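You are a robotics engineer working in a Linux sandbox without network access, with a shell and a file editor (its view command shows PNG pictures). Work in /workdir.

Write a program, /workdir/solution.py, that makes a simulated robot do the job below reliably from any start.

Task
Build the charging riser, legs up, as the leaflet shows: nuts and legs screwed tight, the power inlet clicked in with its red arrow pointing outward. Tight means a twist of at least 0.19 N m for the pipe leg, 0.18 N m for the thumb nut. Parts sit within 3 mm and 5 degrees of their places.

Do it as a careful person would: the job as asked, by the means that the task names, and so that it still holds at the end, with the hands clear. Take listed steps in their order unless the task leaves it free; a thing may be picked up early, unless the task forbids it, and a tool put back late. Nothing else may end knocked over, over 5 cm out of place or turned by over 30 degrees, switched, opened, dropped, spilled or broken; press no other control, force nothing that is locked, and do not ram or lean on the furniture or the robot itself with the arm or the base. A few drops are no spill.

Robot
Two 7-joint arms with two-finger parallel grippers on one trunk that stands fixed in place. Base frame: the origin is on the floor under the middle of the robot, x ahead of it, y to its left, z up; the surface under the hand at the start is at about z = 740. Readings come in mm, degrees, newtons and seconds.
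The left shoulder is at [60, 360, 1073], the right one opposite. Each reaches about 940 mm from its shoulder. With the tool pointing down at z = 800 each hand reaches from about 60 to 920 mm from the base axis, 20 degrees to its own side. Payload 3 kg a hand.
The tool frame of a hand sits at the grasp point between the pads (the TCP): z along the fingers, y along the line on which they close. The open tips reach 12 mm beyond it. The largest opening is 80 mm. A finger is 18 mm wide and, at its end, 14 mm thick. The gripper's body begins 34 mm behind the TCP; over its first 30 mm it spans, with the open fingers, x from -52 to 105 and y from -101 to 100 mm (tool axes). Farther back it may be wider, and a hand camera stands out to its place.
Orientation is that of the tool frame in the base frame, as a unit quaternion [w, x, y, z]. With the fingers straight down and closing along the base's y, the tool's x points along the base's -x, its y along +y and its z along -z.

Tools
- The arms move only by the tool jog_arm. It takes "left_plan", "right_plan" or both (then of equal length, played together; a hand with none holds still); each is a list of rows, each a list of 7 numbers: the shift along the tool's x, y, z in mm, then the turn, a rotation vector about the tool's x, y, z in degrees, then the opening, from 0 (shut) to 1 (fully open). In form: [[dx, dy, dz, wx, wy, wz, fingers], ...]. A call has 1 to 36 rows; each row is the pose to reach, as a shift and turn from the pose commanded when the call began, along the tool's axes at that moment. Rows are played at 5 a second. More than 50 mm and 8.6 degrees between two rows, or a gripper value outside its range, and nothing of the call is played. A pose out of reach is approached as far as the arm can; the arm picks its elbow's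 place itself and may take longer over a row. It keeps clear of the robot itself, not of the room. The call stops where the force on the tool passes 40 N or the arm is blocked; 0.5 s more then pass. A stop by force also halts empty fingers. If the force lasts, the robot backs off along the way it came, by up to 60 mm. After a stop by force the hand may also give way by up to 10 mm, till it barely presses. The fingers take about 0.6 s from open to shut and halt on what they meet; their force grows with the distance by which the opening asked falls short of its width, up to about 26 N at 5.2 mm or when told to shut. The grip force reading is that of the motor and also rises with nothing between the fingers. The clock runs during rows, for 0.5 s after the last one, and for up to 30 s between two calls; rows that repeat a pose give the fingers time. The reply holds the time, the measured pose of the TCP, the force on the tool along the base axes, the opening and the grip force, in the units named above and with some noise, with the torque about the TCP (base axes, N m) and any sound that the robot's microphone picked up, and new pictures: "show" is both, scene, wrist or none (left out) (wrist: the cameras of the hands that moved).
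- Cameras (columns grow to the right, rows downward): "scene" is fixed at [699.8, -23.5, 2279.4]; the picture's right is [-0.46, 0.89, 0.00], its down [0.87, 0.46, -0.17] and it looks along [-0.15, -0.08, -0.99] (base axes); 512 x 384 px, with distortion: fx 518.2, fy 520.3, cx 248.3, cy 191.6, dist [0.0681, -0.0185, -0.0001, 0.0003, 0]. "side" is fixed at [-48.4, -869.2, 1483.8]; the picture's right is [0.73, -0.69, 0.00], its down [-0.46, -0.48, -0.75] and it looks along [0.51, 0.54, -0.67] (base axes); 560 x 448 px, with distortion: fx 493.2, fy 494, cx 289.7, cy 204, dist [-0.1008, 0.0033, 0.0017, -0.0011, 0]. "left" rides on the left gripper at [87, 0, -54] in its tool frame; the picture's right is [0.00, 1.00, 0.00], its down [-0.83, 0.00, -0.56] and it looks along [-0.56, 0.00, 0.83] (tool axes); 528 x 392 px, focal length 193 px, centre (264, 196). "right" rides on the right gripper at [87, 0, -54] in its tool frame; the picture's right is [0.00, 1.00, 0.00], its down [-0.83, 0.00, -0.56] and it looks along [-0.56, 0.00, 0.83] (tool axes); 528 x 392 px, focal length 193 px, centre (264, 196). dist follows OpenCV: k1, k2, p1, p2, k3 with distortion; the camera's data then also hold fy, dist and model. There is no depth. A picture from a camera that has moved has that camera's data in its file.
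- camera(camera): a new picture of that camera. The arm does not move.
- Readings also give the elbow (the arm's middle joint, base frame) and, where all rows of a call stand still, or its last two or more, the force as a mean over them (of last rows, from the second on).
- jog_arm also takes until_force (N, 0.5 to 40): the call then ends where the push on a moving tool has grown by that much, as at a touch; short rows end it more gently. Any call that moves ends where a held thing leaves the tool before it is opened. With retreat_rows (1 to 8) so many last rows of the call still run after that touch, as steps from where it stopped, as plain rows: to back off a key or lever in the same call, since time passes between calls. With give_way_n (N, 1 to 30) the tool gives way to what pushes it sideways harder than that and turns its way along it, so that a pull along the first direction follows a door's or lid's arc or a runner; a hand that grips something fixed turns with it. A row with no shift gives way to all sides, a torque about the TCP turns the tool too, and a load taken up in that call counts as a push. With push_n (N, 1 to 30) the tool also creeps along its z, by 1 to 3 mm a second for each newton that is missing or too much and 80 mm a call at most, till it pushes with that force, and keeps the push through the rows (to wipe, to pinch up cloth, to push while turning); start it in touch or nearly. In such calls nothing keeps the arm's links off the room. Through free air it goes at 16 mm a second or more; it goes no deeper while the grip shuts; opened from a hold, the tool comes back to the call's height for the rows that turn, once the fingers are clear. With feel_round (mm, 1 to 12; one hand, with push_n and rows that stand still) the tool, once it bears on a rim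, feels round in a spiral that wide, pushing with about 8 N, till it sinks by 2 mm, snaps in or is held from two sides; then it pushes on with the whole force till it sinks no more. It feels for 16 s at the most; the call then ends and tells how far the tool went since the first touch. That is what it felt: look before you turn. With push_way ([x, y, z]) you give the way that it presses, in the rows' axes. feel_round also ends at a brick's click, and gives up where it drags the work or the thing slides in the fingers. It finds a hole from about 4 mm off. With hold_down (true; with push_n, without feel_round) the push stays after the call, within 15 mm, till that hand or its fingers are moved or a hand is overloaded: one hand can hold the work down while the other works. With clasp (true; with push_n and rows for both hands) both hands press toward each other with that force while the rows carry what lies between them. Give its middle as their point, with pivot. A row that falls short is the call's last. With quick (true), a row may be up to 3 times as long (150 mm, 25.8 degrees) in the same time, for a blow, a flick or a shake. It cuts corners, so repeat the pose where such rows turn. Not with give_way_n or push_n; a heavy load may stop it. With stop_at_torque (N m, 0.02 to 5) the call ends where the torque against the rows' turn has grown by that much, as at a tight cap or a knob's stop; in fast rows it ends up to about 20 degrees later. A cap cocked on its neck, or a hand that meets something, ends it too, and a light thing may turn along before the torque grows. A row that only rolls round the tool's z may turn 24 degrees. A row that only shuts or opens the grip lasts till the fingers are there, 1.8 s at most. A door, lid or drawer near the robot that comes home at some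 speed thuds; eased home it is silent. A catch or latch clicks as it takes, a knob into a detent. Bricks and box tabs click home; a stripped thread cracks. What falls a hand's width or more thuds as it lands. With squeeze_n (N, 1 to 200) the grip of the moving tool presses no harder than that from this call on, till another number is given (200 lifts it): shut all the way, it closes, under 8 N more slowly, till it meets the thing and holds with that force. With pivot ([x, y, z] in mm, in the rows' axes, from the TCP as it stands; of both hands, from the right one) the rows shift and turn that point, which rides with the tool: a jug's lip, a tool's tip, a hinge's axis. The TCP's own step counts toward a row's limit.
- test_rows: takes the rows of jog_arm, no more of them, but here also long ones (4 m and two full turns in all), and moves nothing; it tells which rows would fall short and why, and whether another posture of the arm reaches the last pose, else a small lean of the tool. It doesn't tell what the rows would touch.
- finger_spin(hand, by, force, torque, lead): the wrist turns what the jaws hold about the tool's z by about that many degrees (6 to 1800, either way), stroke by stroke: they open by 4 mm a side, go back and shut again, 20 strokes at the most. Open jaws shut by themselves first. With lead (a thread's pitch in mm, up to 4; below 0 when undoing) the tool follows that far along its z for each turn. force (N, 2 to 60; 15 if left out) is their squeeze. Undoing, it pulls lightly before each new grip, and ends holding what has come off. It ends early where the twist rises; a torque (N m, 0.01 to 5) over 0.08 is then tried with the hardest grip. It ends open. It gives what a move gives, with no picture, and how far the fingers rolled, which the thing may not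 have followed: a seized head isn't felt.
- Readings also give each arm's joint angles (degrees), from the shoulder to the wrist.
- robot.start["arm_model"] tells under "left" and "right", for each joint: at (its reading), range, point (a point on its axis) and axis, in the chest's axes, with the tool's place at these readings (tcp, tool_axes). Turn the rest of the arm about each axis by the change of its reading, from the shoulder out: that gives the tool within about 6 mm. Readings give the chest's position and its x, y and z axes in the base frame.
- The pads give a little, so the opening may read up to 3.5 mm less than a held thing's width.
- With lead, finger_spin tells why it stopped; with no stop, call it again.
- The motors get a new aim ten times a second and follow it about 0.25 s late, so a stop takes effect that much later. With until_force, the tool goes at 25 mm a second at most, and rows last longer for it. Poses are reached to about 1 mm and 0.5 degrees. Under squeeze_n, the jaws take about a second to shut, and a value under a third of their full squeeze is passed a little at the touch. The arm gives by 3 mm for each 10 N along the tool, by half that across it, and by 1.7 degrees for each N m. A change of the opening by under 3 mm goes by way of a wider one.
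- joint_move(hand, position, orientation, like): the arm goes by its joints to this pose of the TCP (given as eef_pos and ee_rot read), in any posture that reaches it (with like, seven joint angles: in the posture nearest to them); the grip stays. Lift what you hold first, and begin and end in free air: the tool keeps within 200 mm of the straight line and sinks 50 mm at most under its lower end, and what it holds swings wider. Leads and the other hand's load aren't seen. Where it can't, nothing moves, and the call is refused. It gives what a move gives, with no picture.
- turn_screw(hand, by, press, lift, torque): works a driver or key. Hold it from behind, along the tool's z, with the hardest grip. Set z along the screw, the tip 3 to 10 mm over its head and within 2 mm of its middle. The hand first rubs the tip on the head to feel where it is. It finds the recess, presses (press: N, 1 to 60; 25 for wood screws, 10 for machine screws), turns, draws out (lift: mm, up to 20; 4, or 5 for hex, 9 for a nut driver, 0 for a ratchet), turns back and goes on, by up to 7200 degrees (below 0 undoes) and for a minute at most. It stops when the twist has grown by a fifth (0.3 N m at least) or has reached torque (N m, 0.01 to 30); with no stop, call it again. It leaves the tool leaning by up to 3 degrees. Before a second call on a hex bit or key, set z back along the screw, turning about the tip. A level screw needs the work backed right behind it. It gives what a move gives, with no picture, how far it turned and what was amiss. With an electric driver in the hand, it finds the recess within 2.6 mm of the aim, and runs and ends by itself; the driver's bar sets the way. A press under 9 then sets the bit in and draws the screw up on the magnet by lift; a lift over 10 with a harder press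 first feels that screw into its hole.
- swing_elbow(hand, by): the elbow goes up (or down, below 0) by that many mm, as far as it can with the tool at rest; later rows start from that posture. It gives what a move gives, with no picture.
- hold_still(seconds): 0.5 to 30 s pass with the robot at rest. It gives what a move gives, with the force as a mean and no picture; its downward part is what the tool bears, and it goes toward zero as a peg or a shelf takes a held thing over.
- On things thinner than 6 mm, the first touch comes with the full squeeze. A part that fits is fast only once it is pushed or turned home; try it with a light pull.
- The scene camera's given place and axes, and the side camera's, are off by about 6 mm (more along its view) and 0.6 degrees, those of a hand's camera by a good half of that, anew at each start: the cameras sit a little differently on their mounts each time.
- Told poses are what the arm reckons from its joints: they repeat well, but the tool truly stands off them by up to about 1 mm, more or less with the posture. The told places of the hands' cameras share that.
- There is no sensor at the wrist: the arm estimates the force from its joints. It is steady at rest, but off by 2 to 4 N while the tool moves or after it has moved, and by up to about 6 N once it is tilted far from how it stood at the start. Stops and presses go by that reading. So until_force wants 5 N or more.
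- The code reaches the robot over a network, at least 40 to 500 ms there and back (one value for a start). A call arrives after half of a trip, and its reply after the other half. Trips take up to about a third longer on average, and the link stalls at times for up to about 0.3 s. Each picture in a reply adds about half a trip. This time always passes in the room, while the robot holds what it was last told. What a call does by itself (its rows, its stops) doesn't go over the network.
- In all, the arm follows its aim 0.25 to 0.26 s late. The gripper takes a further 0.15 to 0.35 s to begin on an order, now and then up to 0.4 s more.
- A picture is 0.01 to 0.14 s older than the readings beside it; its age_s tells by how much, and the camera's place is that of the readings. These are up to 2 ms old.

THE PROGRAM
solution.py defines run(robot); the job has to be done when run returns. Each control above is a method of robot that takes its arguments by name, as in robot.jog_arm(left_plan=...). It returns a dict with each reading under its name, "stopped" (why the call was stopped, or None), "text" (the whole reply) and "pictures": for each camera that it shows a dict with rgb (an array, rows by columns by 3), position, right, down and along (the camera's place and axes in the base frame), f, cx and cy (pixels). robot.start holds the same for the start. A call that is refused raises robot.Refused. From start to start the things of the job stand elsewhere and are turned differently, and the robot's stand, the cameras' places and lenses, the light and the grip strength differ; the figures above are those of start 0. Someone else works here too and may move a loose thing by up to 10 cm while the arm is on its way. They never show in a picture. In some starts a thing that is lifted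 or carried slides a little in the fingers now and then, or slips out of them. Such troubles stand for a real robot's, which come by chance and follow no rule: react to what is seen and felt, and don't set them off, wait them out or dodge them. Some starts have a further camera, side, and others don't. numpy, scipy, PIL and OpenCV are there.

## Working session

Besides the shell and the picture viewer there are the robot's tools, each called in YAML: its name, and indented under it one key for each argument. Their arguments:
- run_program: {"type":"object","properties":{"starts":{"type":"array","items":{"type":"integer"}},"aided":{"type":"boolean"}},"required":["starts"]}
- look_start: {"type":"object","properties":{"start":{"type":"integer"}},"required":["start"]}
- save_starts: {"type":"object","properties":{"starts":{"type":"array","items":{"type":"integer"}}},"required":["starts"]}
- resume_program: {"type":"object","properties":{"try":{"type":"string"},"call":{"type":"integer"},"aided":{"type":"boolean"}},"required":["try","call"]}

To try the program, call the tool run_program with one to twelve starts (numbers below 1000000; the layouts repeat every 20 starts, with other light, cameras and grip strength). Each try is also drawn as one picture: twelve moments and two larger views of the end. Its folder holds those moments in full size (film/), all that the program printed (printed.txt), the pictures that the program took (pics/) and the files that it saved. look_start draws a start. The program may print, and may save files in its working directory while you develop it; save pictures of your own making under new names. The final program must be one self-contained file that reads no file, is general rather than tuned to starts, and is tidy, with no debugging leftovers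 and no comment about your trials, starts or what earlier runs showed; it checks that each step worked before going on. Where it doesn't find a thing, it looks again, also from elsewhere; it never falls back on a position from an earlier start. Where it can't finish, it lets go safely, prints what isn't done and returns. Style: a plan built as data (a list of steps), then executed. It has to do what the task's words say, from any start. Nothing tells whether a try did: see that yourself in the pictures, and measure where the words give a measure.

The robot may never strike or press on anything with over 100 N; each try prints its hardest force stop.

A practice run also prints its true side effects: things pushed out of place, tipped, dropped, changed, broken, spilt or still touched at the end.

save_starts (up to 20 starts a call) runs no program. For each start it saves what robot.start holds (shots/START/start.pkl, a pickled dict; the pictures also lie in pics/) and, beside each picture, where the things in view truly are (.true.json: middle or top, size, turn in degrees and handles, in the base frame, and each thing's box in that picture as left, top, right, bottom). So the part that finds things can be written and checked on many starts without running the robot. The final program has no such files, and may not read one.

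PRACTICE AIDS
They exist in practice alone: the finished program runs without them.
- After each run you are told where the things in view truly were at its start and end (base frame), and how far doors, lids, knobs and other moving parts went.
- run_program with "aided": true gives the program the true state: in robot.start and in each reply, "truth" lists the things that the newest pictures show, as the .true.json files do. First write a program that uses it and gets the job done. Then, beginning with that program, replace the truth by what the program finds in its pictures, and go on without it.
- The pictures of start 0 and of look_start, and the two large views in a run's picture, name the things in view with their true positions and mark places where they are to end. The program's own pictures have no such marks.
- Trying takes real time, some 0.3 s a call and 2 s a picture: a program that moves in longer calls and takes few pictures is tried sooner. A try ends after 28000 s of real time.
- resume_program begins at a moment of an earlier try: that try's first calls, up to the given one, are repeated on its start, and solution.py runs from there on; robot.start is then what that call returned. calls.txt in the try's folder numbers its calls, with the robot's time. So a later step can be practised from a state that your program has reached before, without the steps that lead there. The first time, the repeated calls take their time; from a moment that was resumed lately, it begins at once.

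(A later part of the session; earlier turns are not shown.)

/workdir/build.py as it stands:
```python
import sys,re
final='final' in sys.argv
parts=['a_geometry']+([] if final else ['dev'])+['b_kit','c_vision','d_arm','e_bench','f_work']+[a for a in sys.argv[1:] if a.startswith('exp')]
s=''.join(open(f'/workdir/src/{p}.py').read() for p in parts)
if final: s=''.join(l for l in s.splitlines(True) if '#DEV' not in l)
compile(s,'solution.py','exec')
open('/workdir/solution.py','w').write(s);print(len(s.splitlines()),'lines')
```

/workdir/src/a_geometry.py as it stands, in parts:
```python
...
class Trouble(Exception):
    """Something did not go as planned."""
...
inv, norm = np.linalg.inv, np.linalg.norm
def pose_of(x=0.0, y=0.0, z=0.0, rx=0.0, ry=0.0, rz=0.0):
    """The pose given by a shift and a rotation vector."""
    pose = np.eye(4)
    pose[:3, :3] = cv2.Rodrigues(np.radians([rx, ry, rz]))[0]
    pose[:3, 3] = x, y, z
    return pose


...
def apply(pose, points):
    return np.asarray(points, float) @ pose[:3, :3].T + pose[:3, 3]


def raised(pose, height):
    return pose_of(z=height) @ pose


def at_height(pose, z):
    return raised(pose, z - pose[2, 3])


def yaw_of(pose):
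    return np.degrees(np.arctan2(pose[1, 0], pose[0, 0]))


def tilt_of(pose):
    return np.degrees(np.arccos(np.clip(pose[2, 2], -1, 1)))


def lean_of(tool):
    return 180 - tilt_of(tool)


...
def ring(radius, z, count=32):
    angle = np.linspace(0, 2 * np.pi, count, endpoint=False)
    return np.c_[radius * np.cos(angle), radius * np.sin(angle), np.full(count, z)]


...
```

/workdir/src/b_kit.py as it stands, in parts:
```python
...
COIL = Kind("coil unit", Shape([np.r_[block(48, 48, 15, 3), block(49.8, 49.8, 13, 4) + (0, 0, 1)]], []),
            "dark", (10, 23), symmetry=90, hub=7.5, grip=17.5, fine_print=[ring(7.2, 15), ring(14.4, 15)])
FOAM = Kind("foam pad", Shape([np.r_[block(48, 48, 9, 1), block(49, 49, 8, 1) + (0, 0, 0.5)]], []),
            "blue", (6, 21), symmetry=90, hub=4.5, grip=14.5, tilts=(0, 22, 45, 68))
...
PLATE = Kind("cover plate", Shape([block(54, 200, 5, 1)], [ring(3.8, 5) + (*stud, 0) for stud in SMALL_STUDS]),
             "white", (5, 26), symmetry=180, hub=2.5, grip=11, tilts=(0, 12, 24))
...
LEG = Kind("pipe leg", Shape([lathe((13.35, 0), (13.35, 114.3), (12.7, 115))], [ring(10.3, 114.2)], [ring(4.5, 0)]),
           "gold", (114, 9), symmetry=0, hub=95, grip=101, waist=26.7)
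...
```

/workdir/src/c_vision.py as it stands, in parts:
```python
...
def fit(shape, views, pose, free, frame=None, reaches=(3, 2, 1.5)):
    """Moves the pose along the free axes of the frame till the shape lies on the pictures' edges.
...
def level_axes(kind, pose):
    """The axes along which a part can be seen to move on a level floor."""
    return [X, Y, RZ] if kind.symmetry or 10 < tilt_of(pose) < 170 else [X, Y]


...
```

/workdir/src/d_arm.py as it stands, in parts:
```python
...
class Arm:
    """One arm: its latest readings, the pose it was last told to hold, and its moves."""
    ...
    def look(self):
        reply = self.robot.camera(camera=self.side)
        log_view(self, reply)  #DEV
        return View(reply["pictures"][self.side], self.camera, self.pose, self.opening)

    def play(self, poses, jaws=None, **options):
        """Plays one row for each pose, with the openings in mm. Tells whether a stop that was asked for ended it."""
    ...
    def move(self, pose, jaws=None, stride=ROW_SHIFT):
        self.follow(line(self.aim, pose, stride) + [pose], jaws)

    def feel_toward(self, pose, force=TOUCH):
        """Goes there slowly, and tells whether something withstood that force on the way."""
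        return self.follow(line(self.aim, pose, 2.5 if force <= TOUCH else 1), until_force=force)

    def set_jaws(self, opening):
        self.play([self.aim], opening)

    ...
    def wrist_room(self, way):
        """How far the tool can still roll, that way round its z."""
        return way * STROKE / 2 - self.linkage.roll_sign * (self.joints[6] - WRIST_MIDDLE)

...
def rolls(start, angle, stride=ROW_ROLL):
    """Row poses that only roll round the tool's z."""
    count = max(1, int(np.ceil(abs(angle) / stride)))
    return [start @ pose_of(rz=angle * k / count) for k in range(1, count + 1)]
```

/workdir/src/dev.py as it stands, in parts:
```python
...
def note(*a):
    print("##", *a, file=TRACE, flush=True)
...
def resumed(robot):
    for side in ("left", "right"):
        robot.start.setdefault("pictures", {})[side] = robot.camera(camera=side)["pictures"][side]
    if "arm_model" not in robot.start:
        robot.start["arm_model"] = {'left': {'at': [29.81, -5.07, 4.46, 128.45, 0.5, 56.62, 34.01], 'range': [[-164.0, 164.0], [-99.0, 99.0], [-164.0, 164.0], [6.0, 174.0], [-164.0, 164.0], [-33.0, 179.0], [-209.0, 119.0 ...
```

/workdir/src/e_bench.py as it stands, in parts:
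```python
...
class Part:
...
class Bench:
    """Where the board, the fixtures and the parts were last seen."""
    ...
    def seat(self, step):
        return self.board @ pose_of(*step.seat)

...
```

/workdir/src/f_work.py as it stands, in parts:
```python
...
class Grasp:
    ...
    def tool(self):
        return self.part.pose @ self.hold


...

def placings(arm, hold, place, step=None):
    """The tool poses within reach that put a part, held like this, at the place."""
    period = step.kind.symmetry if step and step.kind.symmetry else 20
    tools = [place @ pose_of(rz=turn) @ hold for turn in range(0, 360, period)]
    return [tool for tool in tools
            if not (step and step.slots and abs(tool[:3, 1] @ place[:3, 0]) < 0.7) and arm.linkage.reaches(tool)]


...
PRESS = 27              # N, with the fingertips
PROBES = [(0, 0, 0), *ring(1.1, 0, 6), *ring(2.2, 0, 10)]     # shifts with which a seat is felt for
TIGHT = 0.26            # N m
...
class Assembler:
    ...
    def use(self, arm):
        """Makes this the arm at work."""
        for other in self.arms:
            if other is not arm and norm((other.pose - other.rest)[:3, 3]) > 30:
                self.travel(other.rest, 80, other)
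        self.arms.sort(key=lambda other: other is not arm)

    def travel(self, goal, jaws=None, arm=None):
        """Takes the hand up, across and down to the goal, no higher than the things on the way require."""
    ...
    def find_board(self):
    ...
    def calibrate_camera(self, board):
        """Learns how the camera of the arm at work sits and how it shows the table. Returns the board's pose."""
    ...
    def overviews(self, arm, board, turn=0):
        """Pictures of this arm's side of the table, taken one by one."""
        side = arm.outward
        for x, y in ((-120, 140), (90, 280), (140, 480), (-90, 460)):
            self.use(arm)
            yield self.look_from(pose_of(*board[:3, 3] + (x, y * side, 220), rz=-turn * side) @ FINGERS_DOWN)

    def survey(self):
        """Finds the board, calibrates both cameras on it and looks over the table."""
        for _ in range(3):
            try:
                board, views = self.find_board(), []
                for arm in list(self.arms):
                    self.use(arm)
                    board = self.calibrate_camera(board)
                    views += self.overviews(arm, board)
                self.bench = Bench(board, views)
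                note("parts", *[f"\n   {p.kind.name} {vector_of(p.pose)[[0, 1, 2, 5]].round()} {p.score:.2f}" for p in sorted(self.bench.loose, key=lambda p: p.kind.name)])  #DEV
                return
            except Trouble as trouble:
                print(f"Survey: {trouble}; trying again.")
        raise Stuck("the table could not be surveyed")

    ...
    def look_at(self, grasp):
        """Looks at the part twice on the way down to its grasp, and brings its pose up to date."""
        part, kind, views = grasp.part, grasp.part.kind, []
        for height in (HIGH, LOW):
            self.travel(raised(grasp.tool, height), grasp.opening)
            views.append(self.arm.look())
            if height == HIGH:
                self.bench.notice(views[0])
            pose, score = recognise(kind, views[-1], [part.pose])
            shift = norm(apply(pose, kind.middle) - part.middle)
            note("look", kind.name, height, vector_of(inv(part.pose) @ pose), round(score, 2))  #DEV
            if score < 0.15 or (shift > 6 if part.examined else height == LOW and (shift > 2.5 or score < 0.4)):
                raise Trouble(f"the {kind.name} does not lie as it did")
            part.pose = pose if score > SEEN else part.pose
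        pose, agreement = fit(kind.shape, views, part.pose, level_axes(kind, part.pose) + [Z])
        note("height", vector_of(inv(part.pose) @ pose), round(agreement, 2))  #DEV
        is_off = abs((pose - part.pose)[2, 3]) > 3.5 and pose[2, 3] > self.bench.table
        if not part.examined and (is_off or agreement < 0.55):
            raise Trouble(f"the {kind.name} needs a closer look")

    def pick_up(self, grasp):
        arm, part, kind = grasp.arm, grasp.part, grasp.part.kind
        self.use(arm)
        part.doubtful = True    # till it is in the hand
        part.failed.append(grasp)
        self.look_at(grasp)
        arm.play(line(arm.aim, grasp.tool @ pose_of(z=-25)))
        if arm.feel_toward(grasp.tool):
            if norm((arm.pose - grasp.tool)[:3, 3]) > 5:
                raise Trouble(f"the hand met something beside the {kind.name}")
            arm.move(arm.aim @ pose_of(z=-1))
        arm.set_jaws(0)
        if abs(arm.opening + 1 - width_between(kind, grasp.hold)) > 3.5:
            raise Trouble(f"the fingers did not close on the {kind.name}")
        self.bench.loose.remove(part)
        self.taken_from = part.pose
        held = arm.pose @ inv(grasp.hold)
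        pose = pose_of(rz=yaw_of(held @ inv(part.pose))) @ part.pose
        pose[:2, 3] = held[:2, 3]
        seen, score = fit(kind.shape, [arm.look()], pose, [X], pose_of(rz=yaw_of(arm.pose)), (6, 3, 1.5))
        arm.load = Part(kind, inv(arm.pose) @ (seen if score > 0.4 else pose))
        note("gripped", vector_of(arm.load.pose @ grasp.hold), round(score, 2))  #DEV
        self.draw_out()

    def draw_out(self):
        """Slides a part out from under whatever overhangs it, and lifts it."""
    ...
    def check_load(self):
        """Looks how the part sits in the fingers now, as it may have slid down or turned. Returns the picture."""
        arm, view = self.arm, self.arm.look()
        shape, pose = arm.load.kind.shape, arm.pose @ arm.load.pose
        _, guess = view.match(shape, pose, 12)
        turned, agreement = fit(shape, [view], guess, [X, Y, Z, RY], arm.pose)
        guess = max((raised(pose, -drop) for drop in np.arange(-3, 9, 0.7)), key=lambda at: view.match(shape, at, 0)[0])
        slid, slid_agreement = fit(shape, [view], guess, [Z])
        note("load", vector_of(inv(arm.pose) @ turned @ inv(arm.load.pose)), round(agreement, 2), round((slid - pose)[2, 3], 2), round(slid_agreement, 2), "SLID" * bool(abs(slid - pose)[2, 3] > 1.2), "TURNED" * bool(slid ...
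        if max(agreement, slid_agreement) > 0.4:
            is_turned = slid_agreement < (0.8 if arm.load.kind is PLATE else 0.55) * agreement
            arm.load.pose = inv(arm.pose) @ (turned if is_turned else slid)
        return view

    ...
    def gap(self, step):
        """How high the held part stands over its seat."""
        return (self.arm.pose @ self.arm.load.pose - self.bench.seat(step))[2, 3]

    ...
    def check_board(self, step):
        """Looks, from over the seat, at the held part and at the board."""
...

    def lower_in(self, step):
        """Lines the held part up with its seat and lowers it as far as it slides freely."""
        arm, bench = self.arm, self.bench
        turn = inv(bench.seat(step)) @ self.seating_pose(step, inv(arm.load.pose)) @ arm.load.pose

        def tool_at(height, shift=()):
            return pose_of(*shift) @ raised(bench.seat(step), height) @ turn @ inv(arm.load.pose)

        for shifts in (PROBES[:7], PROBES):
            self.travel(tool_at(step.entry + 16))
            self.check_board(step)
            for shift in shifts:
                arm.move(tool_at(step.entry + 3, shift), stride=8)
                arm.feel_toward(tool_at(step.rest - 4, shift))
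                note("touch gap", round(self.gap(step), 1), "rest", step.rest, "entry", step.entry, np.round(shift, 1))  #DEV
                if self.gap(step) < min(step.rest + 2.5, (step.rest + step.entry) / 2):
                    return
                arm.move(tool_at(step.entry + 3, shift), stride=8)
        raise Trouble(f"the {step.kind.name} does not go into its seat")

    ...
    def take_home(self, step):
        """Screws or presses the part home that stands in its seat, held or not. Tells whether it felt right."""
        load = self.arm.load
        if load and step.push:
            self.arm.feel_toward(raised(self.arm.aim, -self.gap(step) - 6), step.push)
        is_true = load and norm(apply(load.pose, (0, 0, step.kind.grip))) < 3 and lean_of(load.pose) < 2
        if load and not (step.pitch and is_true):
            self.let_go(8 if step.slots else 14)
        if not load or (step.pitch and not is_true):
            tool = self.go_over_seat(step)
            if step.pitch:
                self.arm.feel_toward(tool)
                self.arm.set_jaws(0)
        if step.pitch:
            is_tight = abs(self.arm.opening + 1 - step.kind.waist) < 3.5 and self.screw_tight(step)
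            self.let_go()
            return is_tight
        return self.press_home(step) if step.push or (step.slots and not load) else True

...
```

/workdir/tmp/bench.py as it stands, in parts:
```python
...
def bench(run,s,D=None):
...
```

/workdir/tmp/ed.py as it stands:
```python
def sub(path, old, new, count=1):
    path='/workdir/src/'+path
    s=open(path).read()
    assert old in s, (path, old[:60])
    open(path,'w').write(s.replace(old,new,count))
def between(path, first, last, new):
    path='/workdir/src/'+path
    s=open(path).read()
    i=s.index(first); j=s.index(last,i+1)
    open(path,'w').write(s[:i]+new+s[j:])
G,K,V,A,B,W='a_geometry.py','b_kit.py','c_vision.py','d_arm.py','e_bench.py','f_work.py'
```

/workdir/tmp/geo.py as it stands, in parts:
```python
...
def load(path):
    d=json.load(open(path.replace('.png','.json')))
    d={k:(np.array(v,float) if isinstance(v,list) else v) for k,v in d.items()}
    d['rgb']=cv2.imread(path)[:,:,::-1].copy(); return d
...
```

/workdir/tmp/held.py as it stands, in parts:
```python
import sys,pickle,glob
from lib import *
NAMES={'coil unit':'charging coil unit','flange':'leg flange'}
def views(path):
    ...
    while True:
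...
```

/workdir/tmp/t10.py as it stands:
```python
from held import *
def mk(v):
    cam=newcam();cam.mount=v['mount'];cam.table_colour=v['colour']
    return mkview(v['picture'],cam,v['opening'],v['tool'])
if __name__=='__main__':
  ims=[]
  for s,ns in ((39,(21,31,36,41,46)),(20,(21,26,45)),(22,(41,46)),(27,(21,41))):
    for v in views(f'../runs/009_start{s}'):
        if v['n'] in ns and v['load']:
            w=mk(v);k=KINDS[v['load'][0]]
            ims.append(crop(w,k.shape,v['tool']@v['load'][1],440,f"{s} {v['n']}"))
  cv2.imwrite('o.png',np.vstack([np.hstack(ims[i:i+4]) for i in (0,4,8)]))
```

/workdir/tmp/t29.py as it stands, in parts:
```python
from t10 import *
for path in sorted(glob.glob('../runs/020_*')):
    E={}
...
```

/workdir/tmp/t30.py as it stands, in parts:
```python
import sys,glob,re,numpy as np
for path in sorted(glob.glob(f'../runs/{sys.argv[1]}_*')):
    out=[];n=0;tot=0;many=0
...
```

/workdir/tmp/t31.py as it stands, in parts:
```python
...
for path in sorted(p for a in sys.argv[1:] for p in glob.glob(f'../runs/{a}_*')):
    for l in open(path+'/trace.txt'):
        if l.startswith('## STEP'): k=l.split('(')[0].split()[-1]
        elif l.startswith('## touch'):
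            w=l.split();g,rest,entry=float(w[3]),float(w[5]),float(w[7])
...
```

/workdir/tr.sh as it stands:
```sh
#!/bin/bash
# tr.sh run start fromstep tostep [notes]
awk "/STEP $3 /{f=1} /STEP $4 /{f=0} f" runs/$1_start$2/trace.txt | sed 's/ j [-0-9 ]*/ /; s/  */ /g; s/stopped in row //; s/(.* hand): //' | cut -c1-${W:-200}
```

```bash
cd /workdir/tmp; cat > t32.py <<'E'
from t10 import *
from multiprocessing import Pool
def work(path):
    Z=[float(l.replace('[',' ').split()[4]) for l in open(path+'/trace.txt') if l.startswith('## calibrated')]
    prev=[];out=[]
    for v in views(path):
        if v['why']=='pick_up' and v['truth'] and lean_of(v['tool'])<3:
            t=min(v['truth'],key=lambda t:norm(np.array(t['centre'])-v['tool'][:3,3]+(0,0,15)))
            name={b:a for a,b in NAMES.items()}.get(t['name'],t['name']);c=np.array(t['centre'])
            if name in KINDS and norm((c-v['tool'][:3,3])[:2])<6 and t['tilt']<2:
                k=KINDS[name];ws=[mk(p) for p in prev+[v]];za=Z[v['side']=='right']-770
                z0=round(c[2]-k.height/2-740+(0.5 if k in(COIL,FOAM,LEG,PLATE) else 0),-1 if k is not PLATE else 0)+740
                if k is LEG: z0=760
                yaw=t['yaw']+(90 if k is PLATE else 0)
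                def P(dz): return pose_of(c[0],c[1],z0+dz,rz=yaw)
                fr=pose_of(rz=yaw_of(v['tool']));R=(6,3,1.5)
                a=fit(k.shape,ws[2:],P(Z[1]-770),[X],fr,R)[0]
                b=fit(k.shape,ws[2:],P(za),[X],fr,R)[0]
                cc=fit(k.shape,ws[1:2],P(za),level_axes(k,P(0)),None,R)[0]
                d=fit(k.shape,ws[:2],cc,level_axes(k,P(0))+[2])[0]
                e=fit(k.shape,ws[:1],P(za),level_axes(k,P(0)),None,R)[0]
                f=fit(k.shape,ws,b,[X,2],fr)[0]
                g=fit(k.shape,ws,b,[X],fr)[0]
                out.append((path[-2:]+v['side'][0],name,[v['tool'][:3,0]@(c-apply(p,k.middle)) for p in (a,b,cc,d,e,f,g)]+[v['tool'][:3,1]@(c-v['tool'][:3,3])],v['tool']))
        prev=(prev+[v])[-2:]
    return out
if __name__=='__main__':
    with Pool(2) as P: R=sum(P.map(work,sorted(glob.glob('../runs/020_*'))),[])
    pickle.dump(R,open('t32.pkl','wb'))
    print('grip(zR) grip(z own) low joint2 high joint3 joint3x | y')
    for n in KINDS:
        E=np.array([r[2] for r in R if r[1]==n])
        if len(E): print(n,len(E),'mean',E.mean(0),'sd',E.std(0))
E
time OMP_NUM_THREADS=1 python t32.py; cd ..; for s in 51 54 55 57 59 61 63 64 66 67 69 70; do awk '/STEP 16/{f=1} f&&/touch gap/{g=$4; z=pz} f&&/until=20/{printf "%s>%.1f ", g, g+$9-z} / jog /{pz=$9} END{printf "| "}' runs/020_start$s/trace.txt; done
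```

```text
grip(zR) grip(z own) low joint2 high joint3 joint3x | y
coil unit 24 mean [-1.14 -1.17 -0.6   0.25 -0.33  0.21 -0.59  0.08] sd [0.42 0.34 0.38 0.38 0.31 0.47 0.35 0.35]
foam pad 24 mean [-0.88 -0.88 -0.9   0.25 -0.5  -0.22 -0.77  0.11] sd [0.54 0.54 0.46 0.67 0.46 0.59 0.45 0.48]
cover plate 12 mean [-0.25 -0.25 -0.31 -0.3  -0.32 -0.25 -0.37 -0.03] sd [0.26 0.26 0.37 0.31 0.3  0.32 0.27 0.49]
flange 48 mean [-0.03  0.01  0.12 -0.09 -0.02  0.29  0.03  0.09] sd [0.73 0.44 0.42 0.65 0.51 0.56 0.43 0.4 ]
pipe leg 39 mean [-1.28 -1.24 -1.01 -0.55 -0.76 -0.56 -0.99  0.11] sd [1.35 1.21 0.64 1.08 0.89 0.9  0.89 0.55]
foot glide 50 mean [ 0.52  0.69  0.05 -0.24 -0.04 -0.62  0.12 -0.02] sd [1.36 0.64 0.71 0.78 0.62 0.85 0.64 0.42]
13.2>0.1 11.7>-1.3 12.0>-1.0 8.4>-0.8 | 8.8>1.2 8.9>1.7 7.9>2.1 8.8>1.9 | 12.7>12.6 8.5>0.6 13.0>0.1 12.0>-0.4 | 8.4>-0.7 12.8>0.4 12.7>-0.1 12.5>0.1 | 9.1>-0.2 9.2>-0.5 8.1>1.2 8.1>1.6 | 13.2>10.8 11.6>-1.8 11.3>-1.3 8.6>-1.9 | 12.4>-0.8 7.8>-0.2 12.6>12.3 8.8>-0.3 | 12.1>-1.5 8.5>3.0 11.7>11.7 8.2>-0.9 | 12.4>12.4 12.3>-0.4 9.1>-0.6 11.5>-1.6 8.4>-0.3 | 7.6>-0.5 12.4>-1.3 12.9>13.0 8.8>-0.9 | 11.4>-0.9 7.2>-0.5 11.8>-0.9 8.4>-0.9 | 7.2>-0.8 8.1>-0.1 8.3>-0.7 8.9>-0.3 | 
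real	0m13.094s
user	0m24.285s
sys	0m0.771s
```

```bash
cd /workdir; for a in "66 1 2" "63 0 1" "59 1 2"; do W=120 ./tr.sh 020 $a | awk '/## board/{f=1} f' | grep -E "until|touch|seated|board" | sed 's/rest.*entry [0-9]*//; s/jog.*until=8//; s/ F .*//' | paste -sd' ' | sed 's/## touch//g'; done; grep calibrated runs/020_start{66,63,59}/trace.txt | cut -c1-100
```

```text
## board [-0.05 0.05 0.04 0. 0. 0.02] 0.97 116 188.7 r  529.5 1.0 786.8 y84.0 t0.3  gap 22.3  [0 0 0] 119 192.5 r  531.0 1.4 787.2 y84.1 t0.3  gap 22.7  [1.1 0. 0. ] 122 196.2 r  530.4 2.8 788.2 y84.1 t0.6  gap 23.7  [0.6 1. 0. ] 125 199.9 r  529.4 1.6 787.2 y84.1 t0.2  gap 22.7  [-0.5 1. 0. ] 128 205.4 r  529.3 1.2 764.2 y84.1 t0.2  gap -0.3  [-1.1 0. 0. ] 131 view 35 looks_seated ## board [-0.08 -0.06 0.08 0. 0. 0.01] 0.99 ## seated? [ 0.39 -0.06 0.12] 0.48 colour 0.97 match 0.44
## board [ 0.2 -0.36 0.31 0. 0. 0.01] 0.97 62 99.5 r  522.7 -114.8 785.4 y84.2 t0.1  gap 21.7  [0 0 0] 65 104.4 r  524.2 -114.2 786.6 y84.1 t0.3  gap 22.9  [1.1 0. 0. ] 68 107.8 r  523.5 -113.1 787.4 y84.3 t0.2  gap 23.7  [0.6 1. 0. ] 71 111.2 r  522.9 -114.2 786.4 y84.1 t0.2  gap 22.7  [-0.5 1. 0. ] 74 116.3 r  522.3 -114.7 764.2 y84.1 t0.3  gap 0.5  [-1.1 0. 0. ] 77 view 22 looks_seated ## board [-0.21 0.21 -0.35 0. 0. -0.13] 0.99 ## seated? [-0.72 -0.35 0.13] 0.59 colour 0.95 match 0.42
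## board [ 0.11 -0.05 0.26 0. 0. 0.08] 0.98 87 145.2 r  631.5 -97.9 787.8 y84.2 t0.1  gap 22.5  [0 0 0] 90 148.8 r  632.2 -97.6 788.3 y84.2 t0.1  gap 23.0  [1.1 0. 0. ] 93 152.4 r  632.0 -97.3 788.3 y84.2 t0.1  gap 23.0  [0.6 1. 0. ] 96 156.1 r  630.9 -98.0 787.6 y84.2 t0.3  gap 22.3  [-0.5 1. 0. ] 99 161.8 r  630.0 -97.9 765.2 y84.2 t0.3  gap -0.1  [-1.1 0. 0. ] 102 view 27 looks_seated ## board [ 0.25 -0.15 0.05 0. 0. 0.09] 0.98 ## seated? [-0.55 0.03 -0.15] 0.63 colour 0.94 match 0.47
runs/020_start66/trace.txt:## calibrated [526.42 -31.39 770.78   0.     0.    -5.93] 0.9888169511477
runs/020_start66/trace.txt:## calibrated [526.53 -31.86 770.31   0.     0.    -5.92] 0.9870210135970
runs/020_start63/trace.txt:## calibrated [526.5  -81.52 769.81   0.     0.    -6.08] 0.9860139860139
runs/020_start63/trace.txt:## calibrated [526.5  -81.76 769.88   0.     0.    -5.89] 0.9867549668874
runs/020_start59/trace.txt:## calibrated [ 627.78 -132.01  770.03    0.      0.     -5.67] 0.9810874
runs/020_start59/trace.txt:## calibrated [ 627.53 -131.97  770.56    0.      0.     -5.83] 0.975 [ 9
```

```bash
cd /workdir; cp -r src src_bak3; cd tmp; python - <<'E'
from ed import *
sub(W,'''                board, views = self.find_board(), []
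                for arm in list(self.arms):
                    self.use(arm)
                    board = self.calibrate_camera(board)
                    views += self.overviews(arm, board)
                self.bench = Bench(board, views)
''','''                board, views, heights = self.find_board(), [], {}
                for arm in list(self.arms):
                    self.use(arm)
                    board = self.calibrate_camera(board)
                    heights[arm.camera] = board[2, 3]
                    views += self.overviews(arm, board)
                board = at_height(board, np.mean(list(heights.values())))
                for camera, height in heights.items():      # both are to see the board equally high
                    camera.mount = raised(camera.mount, height - board[2, 3])
                self.bench = Bench(board, views)
''')
sub(W,'''        arm.load = Part(kind, inv(arm.pose) @ (seen if score > 0.4 else pose))
''','''        has_shifted = score > 0.4 and norm(seen - pose) > 2
        arm.load = Part(kind, inv(arm.pose) @ (seen if has_shifted else pose))
''')
sub(W,'''        held = arm.pose @ inv(grasp.hold)
        pose = pose_of(rz=yaw_of(held @ inv(part.pose))) @ part.pose
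        pose[:2, 3] = held[:2, 3]
''','''        pose = centred(part.pose, arm.pose, grasp.hold)
''')
sub(W,'''def placings(''','''def centred(pose, tool, hold):
    """A part's pose once the fingers, in closing, have squared it and pushed it to the middle between them."""
    held, across = tool @ inv(hold), tool[:3, 1] * (1, 1, 0)
    position = pose[:3, 3] + across * (across @ (held - pose)[:3, 3])
    return pose_of(*position, rz=yaw_of(held @ inv(pose))) @ pose_of(*-pose[:3, 3]) @ pose


def placings(''')
sub(W,'''round(score, 2))  #DEV
        self.draw_out()''','''round(score, 2), "seen %.1f" % (inv(arm.pose) @ (seen - pose))[0, 3])  #DEV
        self.draw_out()''')
sub(W,'''            is_turned = slid_agreement < (0.8 if arm.load.kind is PLATE else 0.55) * agreement
            arm.load.pose = inv(arm.pose) @ (turned if is_turned else slid)
''','''            is_turned = (np.radians(tilt_of(inv(pose) @ turned)) * kind.size > 1.6
                         and slid_agreement < (0.8 if kind is PLATE else 0.55) * agreement)
            arm.load.pose = inv(arm.pose) @ (turned if is_turned or slid_agreement < 0.3 else slid)
''')
sub(W,'''        arm, view = self.arm, self.arm.look()
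        shape, pose = arm.load.kind.shape, arm.pose @ arm.load.pose
''','''        arm, kind, view = self.arm, self.arm.load.kind, self.arm.look()
        shape, pose = kind.shape, arm.pose @ arm.load.pose
''')
between(W,'''        for shifts in (PROBES[:7], PROBES):''','''        raise Trouble(f"the {step.kind.name} does not go''','''        shifts, felt = PROBES[:7], []
        for _ in range(2):
            self.travel(tool_at(step.entry + 16))
            self.check_board(step)
            for shift in shifts:
                arm.move(tool_at(step.entry + 3, shift), stride=8)
                if self.enters(step, tool_at(0, shift)):
                    return
                felt.append((self.gap(step), *shift))
                arm.move(tool_at(step.entry + 3, shift), stride=8)
            shifts = PROBES[np.argsort(-PROBES @ min(felt)[1:])]    # from the side on which it sank deepest
''')
sub(W,'''    def lower_in(self, step):
        """Lines the held part up with its seat and lowers it as far as it slides freely."""
''','''    def enters(self, step, tool):
        """Feels down toward the tool's pose at the seat, and tells whether the held part goes in."""
        self.arm.feel_toward(raised(tool, step.rest - 4))
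        note("touch gap", round(self.gap(step), 1), "rest", step.rest, "entry", step.entry, (tool @ self.arm.load.pose - self.bench.seat(step))[:3, 3].round(1))  #DEV
        if self.gap(step) > min(step.rest + 4, (step.rest + step.entry) / 2):
            return False
        if step.push:
            self.arm.feel_toward(raised(tool, -6), step.push)
        return not step.push or self.gap(step) < step.entry - 4

    def lower_in(self, step):
        """Lines the held part up with its seat and puts it in, feeling round if it meets the rim."""
''')
sub(W,'''        if load and step.push:
            self.arm.feel_toward(raised(self.arm.aim, -self.gap(step) - 6), step.push)
''','')
sub(W,'''PROBES = [(0, 0, 0), *ring(1.1, 0, 6), *ring(2.2, 0, 10)]     #''','''PROBES = np.vstack([(0, 0, 0), ring(1.1, 0, 6), ring(2.2, 0, 10)])      #''')
E
cd ..; cat > src/exp9.py <<'E'


def run(robot):
    resumed(robot)
    arms = [Arm(robot, s) for s in ("left", "right")]
    arm = min(arms, key=lambda a: a.opening)
    width, idle, out = arm.opening, [], {}
    def stroke(T, grip):
        arm.set_jaws(width + 8)
        if arm.wrist_room(1) < 100:
            arm.play(rolls(arm.aim, arm.wrist_room(-1)))
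        idle.append(arm.twist)
        g = T - max(0, arm.twist)
        if g > 0.02:
            stopped = arm.play([arm.aim, arm.aim] + rolls(arm.aim, 90), 0 if grip else None, stop_at_torque=float(g))
            out.setdefault((grip, T), []).append(int(stopped))
            return stopped
    for grip, T in ((1, 0.25), (0, 0.06)):
        for _ in range(26):
            r = stroke(round(T, 2), grip)
            if r is not None: T = max(0.03, T + (0.03 if r else -0.03))
    print("idle %.3f sd %.3f" % (np.mean(idle), np.std(idle)), {k: f"{sum(v)}/{len(v)}" for k, v in sorted(out.items())})
    tw = {1: [], -1: []}
    arm.play(rolls(arm.aim, arm.wrist_room(-1) + 60))
    for _ in range(14):
        arm.set_jaws(0); arm.play(rolls(arm.aim, 10, 5)); tw[1].append(arm.twist)
        arm.set_jaws(width + 8); arm.play(rolls(arm.aim, 4, 2)); tw[-1].append(arm.twist)
    print("static held %.3f open %.3f" % (np.mean(tw[1]), np.mean(tw[-1])))
    for t in (0.19, 0.23, 0.27, 0.32):
        r = robot.finger_spin(hand=arm.side, by=60, force=60, torque=t, lead=0.01)
        print(t, [l for l in r["text"].split("\n") if not l.startswith(("left_", "right_", "chest", "time_s", "stops"))])
E
python build.py exp9; python tmp/lint.py; for s in 66 69; do grep -n -A1 "## stroke" runs/020_start$s/trace.txt | grep "n=6 " | head -3 | cut -c1-60; done; sed -n '1,3p;330,333p' runs/020_start69/calls.txt | cut -c1-80; grep -E "^33[0-3] " runs/020_start69/trace.txt | cut -c1-40
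```

```text
1693 lines
unused RX
unused time
445-302 558.5 l jog n=6 stop_=0.55 513.6 -110.8 792.0 y-3.0 
518-353 672.2 l jog n=6 stop_=0.55 533.2 53.0 790.4 y-0.3 t0
704-471 882.2 l jog n=6 stop_=0.55 558.9 -193.1 876.4 y6.4 t
438-296 513.3 l jog n=6 stop_=0.55 518.3 -62.9 790.8 y-19.9 
521-354 630.6 l jog n=6 stop_=0.55 535.4 101.8 791.4 y6.0 t0
688-460 801.3 l jog n=6 stop_=0.55 558.6 -145.2 878.5 y-14.5
1 0.1 s camera
2 0.3 s camera
3 3.9 s jog_arm
330 578.2 s jog_arm
331 581.0 s jog_arm
332 584.6 s jog_arm
333 586.2 s jog_arm
330 578.2 l jog n=1 534.4 101.1 794.3 y1
331 581.0 l jog n=11 535.5 100.7 794.5 y
332 584.6 l jog n=13 stop_=0.28430994622
333 586.2 l jog n=1 533.9 101.3 793.8 y1
```

resume_program:
  try: "020_start69"
  call: 354

```text
start 69: the program ran to its end; ended at 896 s after 155 calls; force stops 0; side effects: none; picture: runs/021_start69/film.png
truly, at the start (base frame, mm): leg flange middle [375.0, 198.0, 750.0], turned -99.0 degrees; foot glide middle [634.0, 281.0, 754.0], turned 112.0 degrees; leg flange middle [359.0, 79.0, 750.0], turned -97.0 degrees; foot glide middle [686.0, 482.0, 754.0], turned 47.0 degrees; leg flange middle [363.0, -26.0, 750.0], turned -95.0 degrees; foot glide middle [784.0, 364.0, 754.0], turned -132.0 degrees; leg flange middle [335.0, -135.0, 750.0], turned -96.0 degrees; foot glide middle [555.0, 496.0, 754.0], turned -123.0 degrees; charging coil unit middle [335.0, -473.0, 747.0], turned 126.0 degrees; foam pad middle [581.0, -407.0, 744.0], turned 114.0 degrees; charging coil unit middle [314.0, -384.0, 747.0], turned 25.0 degrees; foam pad middle [350.0, -236.0, 744.0], turned 65.0 degrees; cover plate middle [510.0, -285.0, 754.0], turned -6.0 degrees; pipe leg middle [428.0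, 428.0, 817.0], turned -96.0 degrees; pipe leg middle [506.0, 420.0, 817.0], turned -96.0 degrees; pipe leg middle [584.0, 412.0, 817.0], turned -96.0 degrees
truly, at the end (base frame, mm): leg flange middle [375.0, 198.0, 750.0], turned -99.0 degrees; foot glide middle [634.0, 281.0, 754.0], turned 112.0 degrees; leg flange middle [359.0, 79.0, 750.0], turned -97.0 degrees; foot glide middle [686.0, 482.0, 754.0], turned 47.0 degrees; leg flange middle [363.0, -26.0, 750.0], turned -95.0 degrees; foot glide middle [784.0, 364.0, 754.0], turned -132.0 degrees; leg flange middle [335.0, -135.0, 750.0], turned -96.0 degrees; foot glide middle [555.0, 496.0, 754.0], turned -123.0 degrees; charging coil unit middle [526.0, 56.0, 754.0], turned 173.0 degrees; foam pad middle [518.0, -9.0, 766.0], turned 173.0 degrees; charging coil unit middle [518.0, -9.0, 754.0], turned 83.0 degrees; foam pad middle [526.0, 55.0, 766.0], turned 83.0 degrees; cover plate middle [521.0, 24.0, 773.0], turned 83.0 degrees; pipe leg middle [428.0, 428.0, 817.0], turned -96.0 degrees; pipe leg middle [506.0, 420.0, 817.0], turned -96.0 degrees; pipe leg middle [584.0, 412.0, 817.0], turned -96.0 degrees
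idle 0.037 sd 0.081 {(0, 0.06): '2/2', (0, 0.09): '1/2', (0, 0.12): '0/1', (1, 0.25): '1/1', (1, 0.28): '2/2', (1, 0.31): '6/7', (1, 0.34): '3/9', (1, 0.37): '2/5', (1, 0.4): '0/2'}
static held 0.074 open -0.002
0.19 ['fingers rolled: 0.0', 'strokes: 2', 'stopped: the twist at the wrist rose to the torque asked for']
0.23 ['fingers rolled: 60.0', 'strokes: 2']
0.27 ['fingers rolled: 0.0', 'strokes: 2', 'stopped: the twist at the wrist rose to the torque asked for']
0.32 ['fingers rolled: 60.0', 'strokes: 2']
```

resume_program:
  try: "020_start66"
  call: 471

```text
start 66: the program ran to its end; ended at 1183 s after 186 calls; force stops 0; side effects: none; picture: runs/022_start66/film.png
truly, at the start (base frame, mm): leg flange middle [376.0, 154.0, 750.0], turned -108.0 degrees; foot glide middle [421.0, 248.0, 754.0], turned 177.0 degrees; leg flange middle [374.0, 50.0, 750.0], turned -94.0 degrees; foot glide middle [641.0, 236.0, 754.0], turned -30.0 degrees; leg flange middle [357.0, -66.0, 750.0], turned -101.0 degrees; foot glide middle [361.0, 277.0, 754.0], turned -9.0 degrees; leg flange middle [323.0, -188.0, 750.0], turned 110.0 degrees; foot glide middle [484.0, 250.0, 754.0], turned 105.0 degrees; charging coil unit middle [349.0, -286.0, 747.0], turned 153.0 degrees; foam pad middle [396.0, -531.0, 744.0], turned -152.0 degrees; charging coil unit middle [326.0, -393.0, 747.0], turned -87.0 degrees; foam pad middle [638.0, -485.0, 744.0], turned 78.0 degrees; cover plate middle [510.0, -335.0, 754.0], turned -6.0 degrees; pipe leg middle [428.0, 378.0, 817.0], turned -96.0 degrees; pipe leg middle [506.0, 370.0, 817.0], turned -96.0 degrees; pipe leg middle [584.0, 362.0, 817.0], turned -96.0 degrees
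truly, at the end (base frame, mm): leg flange middle [583.0, 146.0, 781.0], turned -115.0 degrees; foot glide middle [421.0, 248.0, 754.0], turned 177.0 degrees; leg flange middle [410.0, -142.0, 781.0], turned -102.0 degrees; foot glide middle [641.0, 236.0, 754.0], turned -30.0 degrees; leg flange middle [511.0, -166.0, 781.0], turned -91.0 degrees; foot glide middle [361.0, 277.0, 754.0], turned -9.0 degrees; leg flange middle [483.0, 170.0, 781.0], turned 147.0 degrees; foot glide middle [484.0, 250.0, 754.0], turned 105.0 degrees; charging coil unit middle [489.0, -31.0, 754.0], turned 167.0 degrees; foam pad middle [489.0, -31.0, 766.0], turned -103.0 degrees; charging coil unit middle [504.0, 34.0, 754.0], turned -13.0 degrees; cover plate middle [496.0, 3.0, 773.0], turned 76.0 degrees; pipe leg middle [428.0, 378.0, 817.0], turned -96.0 degrees; pipe leg middle [506.0, 370.0, 817.0], turned -96.0 degrees; pipe leg middle [510.0, -165.0, 833.0], turned 180.0 degrees; pipe leg middle [661.0, 353.0, 817.0], turned -96.0 degrees
idle -0.235 sd 0.073 {(0, 0.03): '0/23', (0, 0.06): '1/2', (0, 0.09): '0/1', (1, 0.25): '1/1', (1, 0.28): '2/2', (1, 0.31): '1/2', (1, 0.34): '1/1', (1, 0.37): '1/1', (1, 0.4): '1/1', (1, 0.43): '1/1', (1, 0.46): '1/1', (1, 0.49): '1/1', (1, 0.52): '1/2', (1, 0.55): '1/2', (1, 0.58): '1/2', (1, 0.61): '1/2', (1, 0.64): '2/3', (1, 0.67): '1/3', (1, 0.7): '0/1'}
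static held -0.284 open -0.233
0.19 ['fingers rolled: 0.0', 'strokes: 0', 'stopped: the jaws are shut, and hold nothing']
0.23 ['fingers rolled: 0.0', 'strokes: 0', 'stopped: the jaws are shut, and hold nothing']
0.27 ['fingers rolled: 0.0', 'strokes: 0', 'stopped: the jaws are shut, and hold nothing']
0.32 ['fingers rolled: 0.0', 'strokes: 0', 'stopped: the jaws are shut, and hold nothing']
```

```bash
cd /workdir; sed 's/ j [-0-9 ]*/ /; s/  */ /g; s/stopped in row //; s/(.* hand): //; s/stop_=\(....\)[0-9]*/s\1/; s/the torque grew by the amount asked/GREW/; s/ l jog//' runs/022_start66/trace.txt | awk 'NR<14 || NR%6==0' | cut -c1-120
```

```text
1 884.3 n=1 558.6 -194.0 876.2 y5.8 t0.3 F 0 0 0 tw-0.27 o34.6 
2 887.1 n=6 s0.25 558.4 -193.3 876.1 y-68.2 t0.5 F 2 2 1 tw-0.10 o26.3 6 GREW; 
3 888.4 n=1 558.3 -193.3 876.2 y-68.2 t0.5 F 1 1 2 tw-0.11 o34.3 
4 891.0 n=6 s0.28 559.5 -192.8 876.4 y-126.5 t0.3 F 3 -1 0 tw-0.33 o26.7 6 GREW; 
5 892.5 n=1 559.5 -192.8 876.4 y-126.0 t0.3 F 1 -1 1 tw-0.11 o34.6 
6 895.2 n=6 s0.31 558.1 -195.7 876.5 y144.3 t0.3 F 1 -7 1 tw0.12 o26.7 
7 897.0 n=1 558.1 -195.8 876.5 y144.3 t0.3 F 1 0 2 tw-0.10 o34.7 
8 899.9 n=11 559.8 -192.1 876.4 y35.0 t0.2 F 0 1 1 tw-0.26 o34.7 
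9 902.7 n=6 s0.28 558.6 -196.1 877.1 y-31.8 t0.2 F 4 -1 1 tw-0.24 o26.4 6 GREW; 
10 904.0 n=1 557.6 -196.0 877.0 y-31.8 t0.1 F 2 0 2 tw-0.16 o34.5 
11 905.8 n=6 s0.31 557.5 -196.0 877.0 y-36.4 t0.2 F 5 -1 2 tw-0.37 o26.7 4 GREW; 
12 907.5 n=1 557.5 -196.0 877.1 y-36.4 t0.2 F 2 0 1 tw-0.19 o34.7 
13 909.4 n=6 s0.34 557.3 -196.8 876.9 y-46.7 t0.3 F 2 -2 2 tw-0.45 o26.1 4 GREW; 
18 916.9 n=1 556.1 -197.6 877.0 y-73.3 t0.2 F 1 2 -1 tw-0.20 o34.5 
24 927.0 n=1 552.0 -197.3 877.2 y-139.6 t0.3 F 1 0 -1 tw-0.13 o35.0 
30 938.6 n=6 s0.58 552.1 -195.5 877.0 y-73.6 t0.2 F 2 1 2 tw-0.54 o26.7 6 GREW; 
36 950.8 n=9 553.1 -196.6 877.0 y34.0 t0.1 F 2 0 1 tw-0.19 o34.5 
42 963.3 n=1 544.7 -201.4 876.4 y174.5 t0.3 F 2 1 0 tw-0.14 o35.0 
48 976.0 n=8 547.1 -201.8 879.2 y32.4 t0.4 F 5 -1 3 tw-0.19 o34.3 
54 988.4 n=6 s0.58 545.2 -201.2 876.1 y-57.6 t0.3 F 2 -1 0 tw-0.27 o0.0 
60 999.4 n=1 545.1 -201.5 876.2 y-57.1 t0.2 F 1 0 0 tw-0.23 o35.0 
66 1010.1 n=6 s0.06 541.1 -206.3 878.2 y-64.0 t0.4 F 1 -1 0 tw-0.31 o35.0 
72 1019.1 n=1 541.3 -206.2 877.8 y-59.1 t0.0 F 1 -1 1 tw-0.16 o35.0 
78 1029.4 n=6 s0.03 540.7 -206.4 877.4 y-148.8 t0.2 F 1 1 1 tw-0.33 o35.0 
84 1038.3 n=1 541.3 -206.5 877.6 y-148.9 t0.4 F 1 -1 2 tw-0.29 o35.0 
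90 1048.7 n=8 541.6 -206.5 878.6 y31.8 t0.2 F 3 1 0 tw-0.26 o35.0 
96 1058.7 n=6 s0.03 541.4 -206.8 878.0 y-58.7 t0.2 F 0 1 -1 tw-0.27 o35.0 
102 1067.7 n=1 541.2 -206.5 878.3 y-58.8 t0.1 F 0 0 0 tw-0.29 o35.0 
108 1078.0 n=6 s0.03 541.6 -206.2 878.1 y-148.5 t0.2 F 0 0 -1 tw-0.27 o35.0 
114 1086.9 n=1 541.3 -206.5 877.7 y-148.7 t0.2 F 1 -1 1 tw-0.28 o35.0 
120 1097.2 n=8 541.6 -206.3 878.0 y31.6 t0.4 F 2 1 1 tw-0.17 o35.0 
126 1106.4 n=2 541.1 -206.0 877.4 y-37.7 t0.4 F 1 0 -2 tw-0.22 o0.0 
132 1114.1 n=2 541.6 -206.5 878.0 y-55.5 t0.3 F 0 1 0 tw-0.28 o35.0 
138 1121.4 n=2 541.3 -206.2 877.6 y-79.7 t0.2 F 2 1 0 tw-0.14 o0.0 
144 1128.9 n=2 540.8 -206.5 878.0 y-97.7 t0.3 F 1 1 0 tw-0.16 o35.0 
150 1136.2 n=2 541.8 -206.1 877.6 y-121.8 t0.3 F 2 1 1 tw-0.22 o0.0 
156 1143.6 n=2 541.5 -206.2 877.9 y-139.7 t0.3 F 0 2 1 tw-0.25 o35.0 
162 1151.2 n=2 541.1 -206.6 878.1 y-163.6 t0.1 F 0 1 0 tw-0.54 o0.0 
168 1158.8 n=2 541.2 -206.5 878.3 y178.4 t0.1 F 0 1 1 tw-0.15 o35.0 
174 1166.1 n=2 541.2 -206.4 877.8 y154.1 t0.0 F 0 0 0 tw-0.24 o0.0 
180 1173.6 n=2 541.5 -206.4 878.1 y136.1 t0.2 F 2 1 2 tw-0.34 o35.0 
```

```bash
cd /workdir; for s in 51 54 55 57 59 61 63 64 66 67 69 70; do echo -n "$s: "; awk '/STEP/{st=$3} /heard/{sub(/.*heard:/,""); printf "%s:%s; ", st, substr($0,1,22)} END{print ""}' runs/020_start$s/trace.txt; done; cd tmp; cat > t33.py <<'E'
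# the picture after the second nut, of each start
from t10 import *
ims=[]
for path in sorted(glob.glob(f'../runs/{sys.argv[1]}_*')):
    st=0
    for l in open(path+'/trace.txt'):
        if l.startswith('## STEP'): st=int(l.split()[2])
        if st==7 and 'looks_seated' in l: n=int(l.split()[2])
    for v in views(path):
        if v['n']==n:
            im=cv2.resize(v['picture']['rgb'][:330,:,::-1],None,fx=.85,fy=.85);cv2.putText(im,path[-3:],(2,14),0,.5,(255,0,255),1);ims.append(im);break
while len(ims)%4: ims.append(ims[0]*0)
cv2.imwrite('o.png',np.vstack([np.hstack(ims[i:i+4]) for i in range(0,len(ims),4)]))
E
python t33.py 020
```

```text
51: 4: snap stopped in row 7; 
54: 4: snap; 
55: 4: snap stopped in row 8; 
57: 4: snap; 
59: 4: snap; 
61: 4: snap stopped in row 8; 
63: 4: snap; 
64: 4: snap stopped in row 7; 
66: 4: snap stopped in row 8; 
67: 4: snap stopped in row 7; 
69: 4: snap; 
70: 4: snap stopped in row 7; 
```

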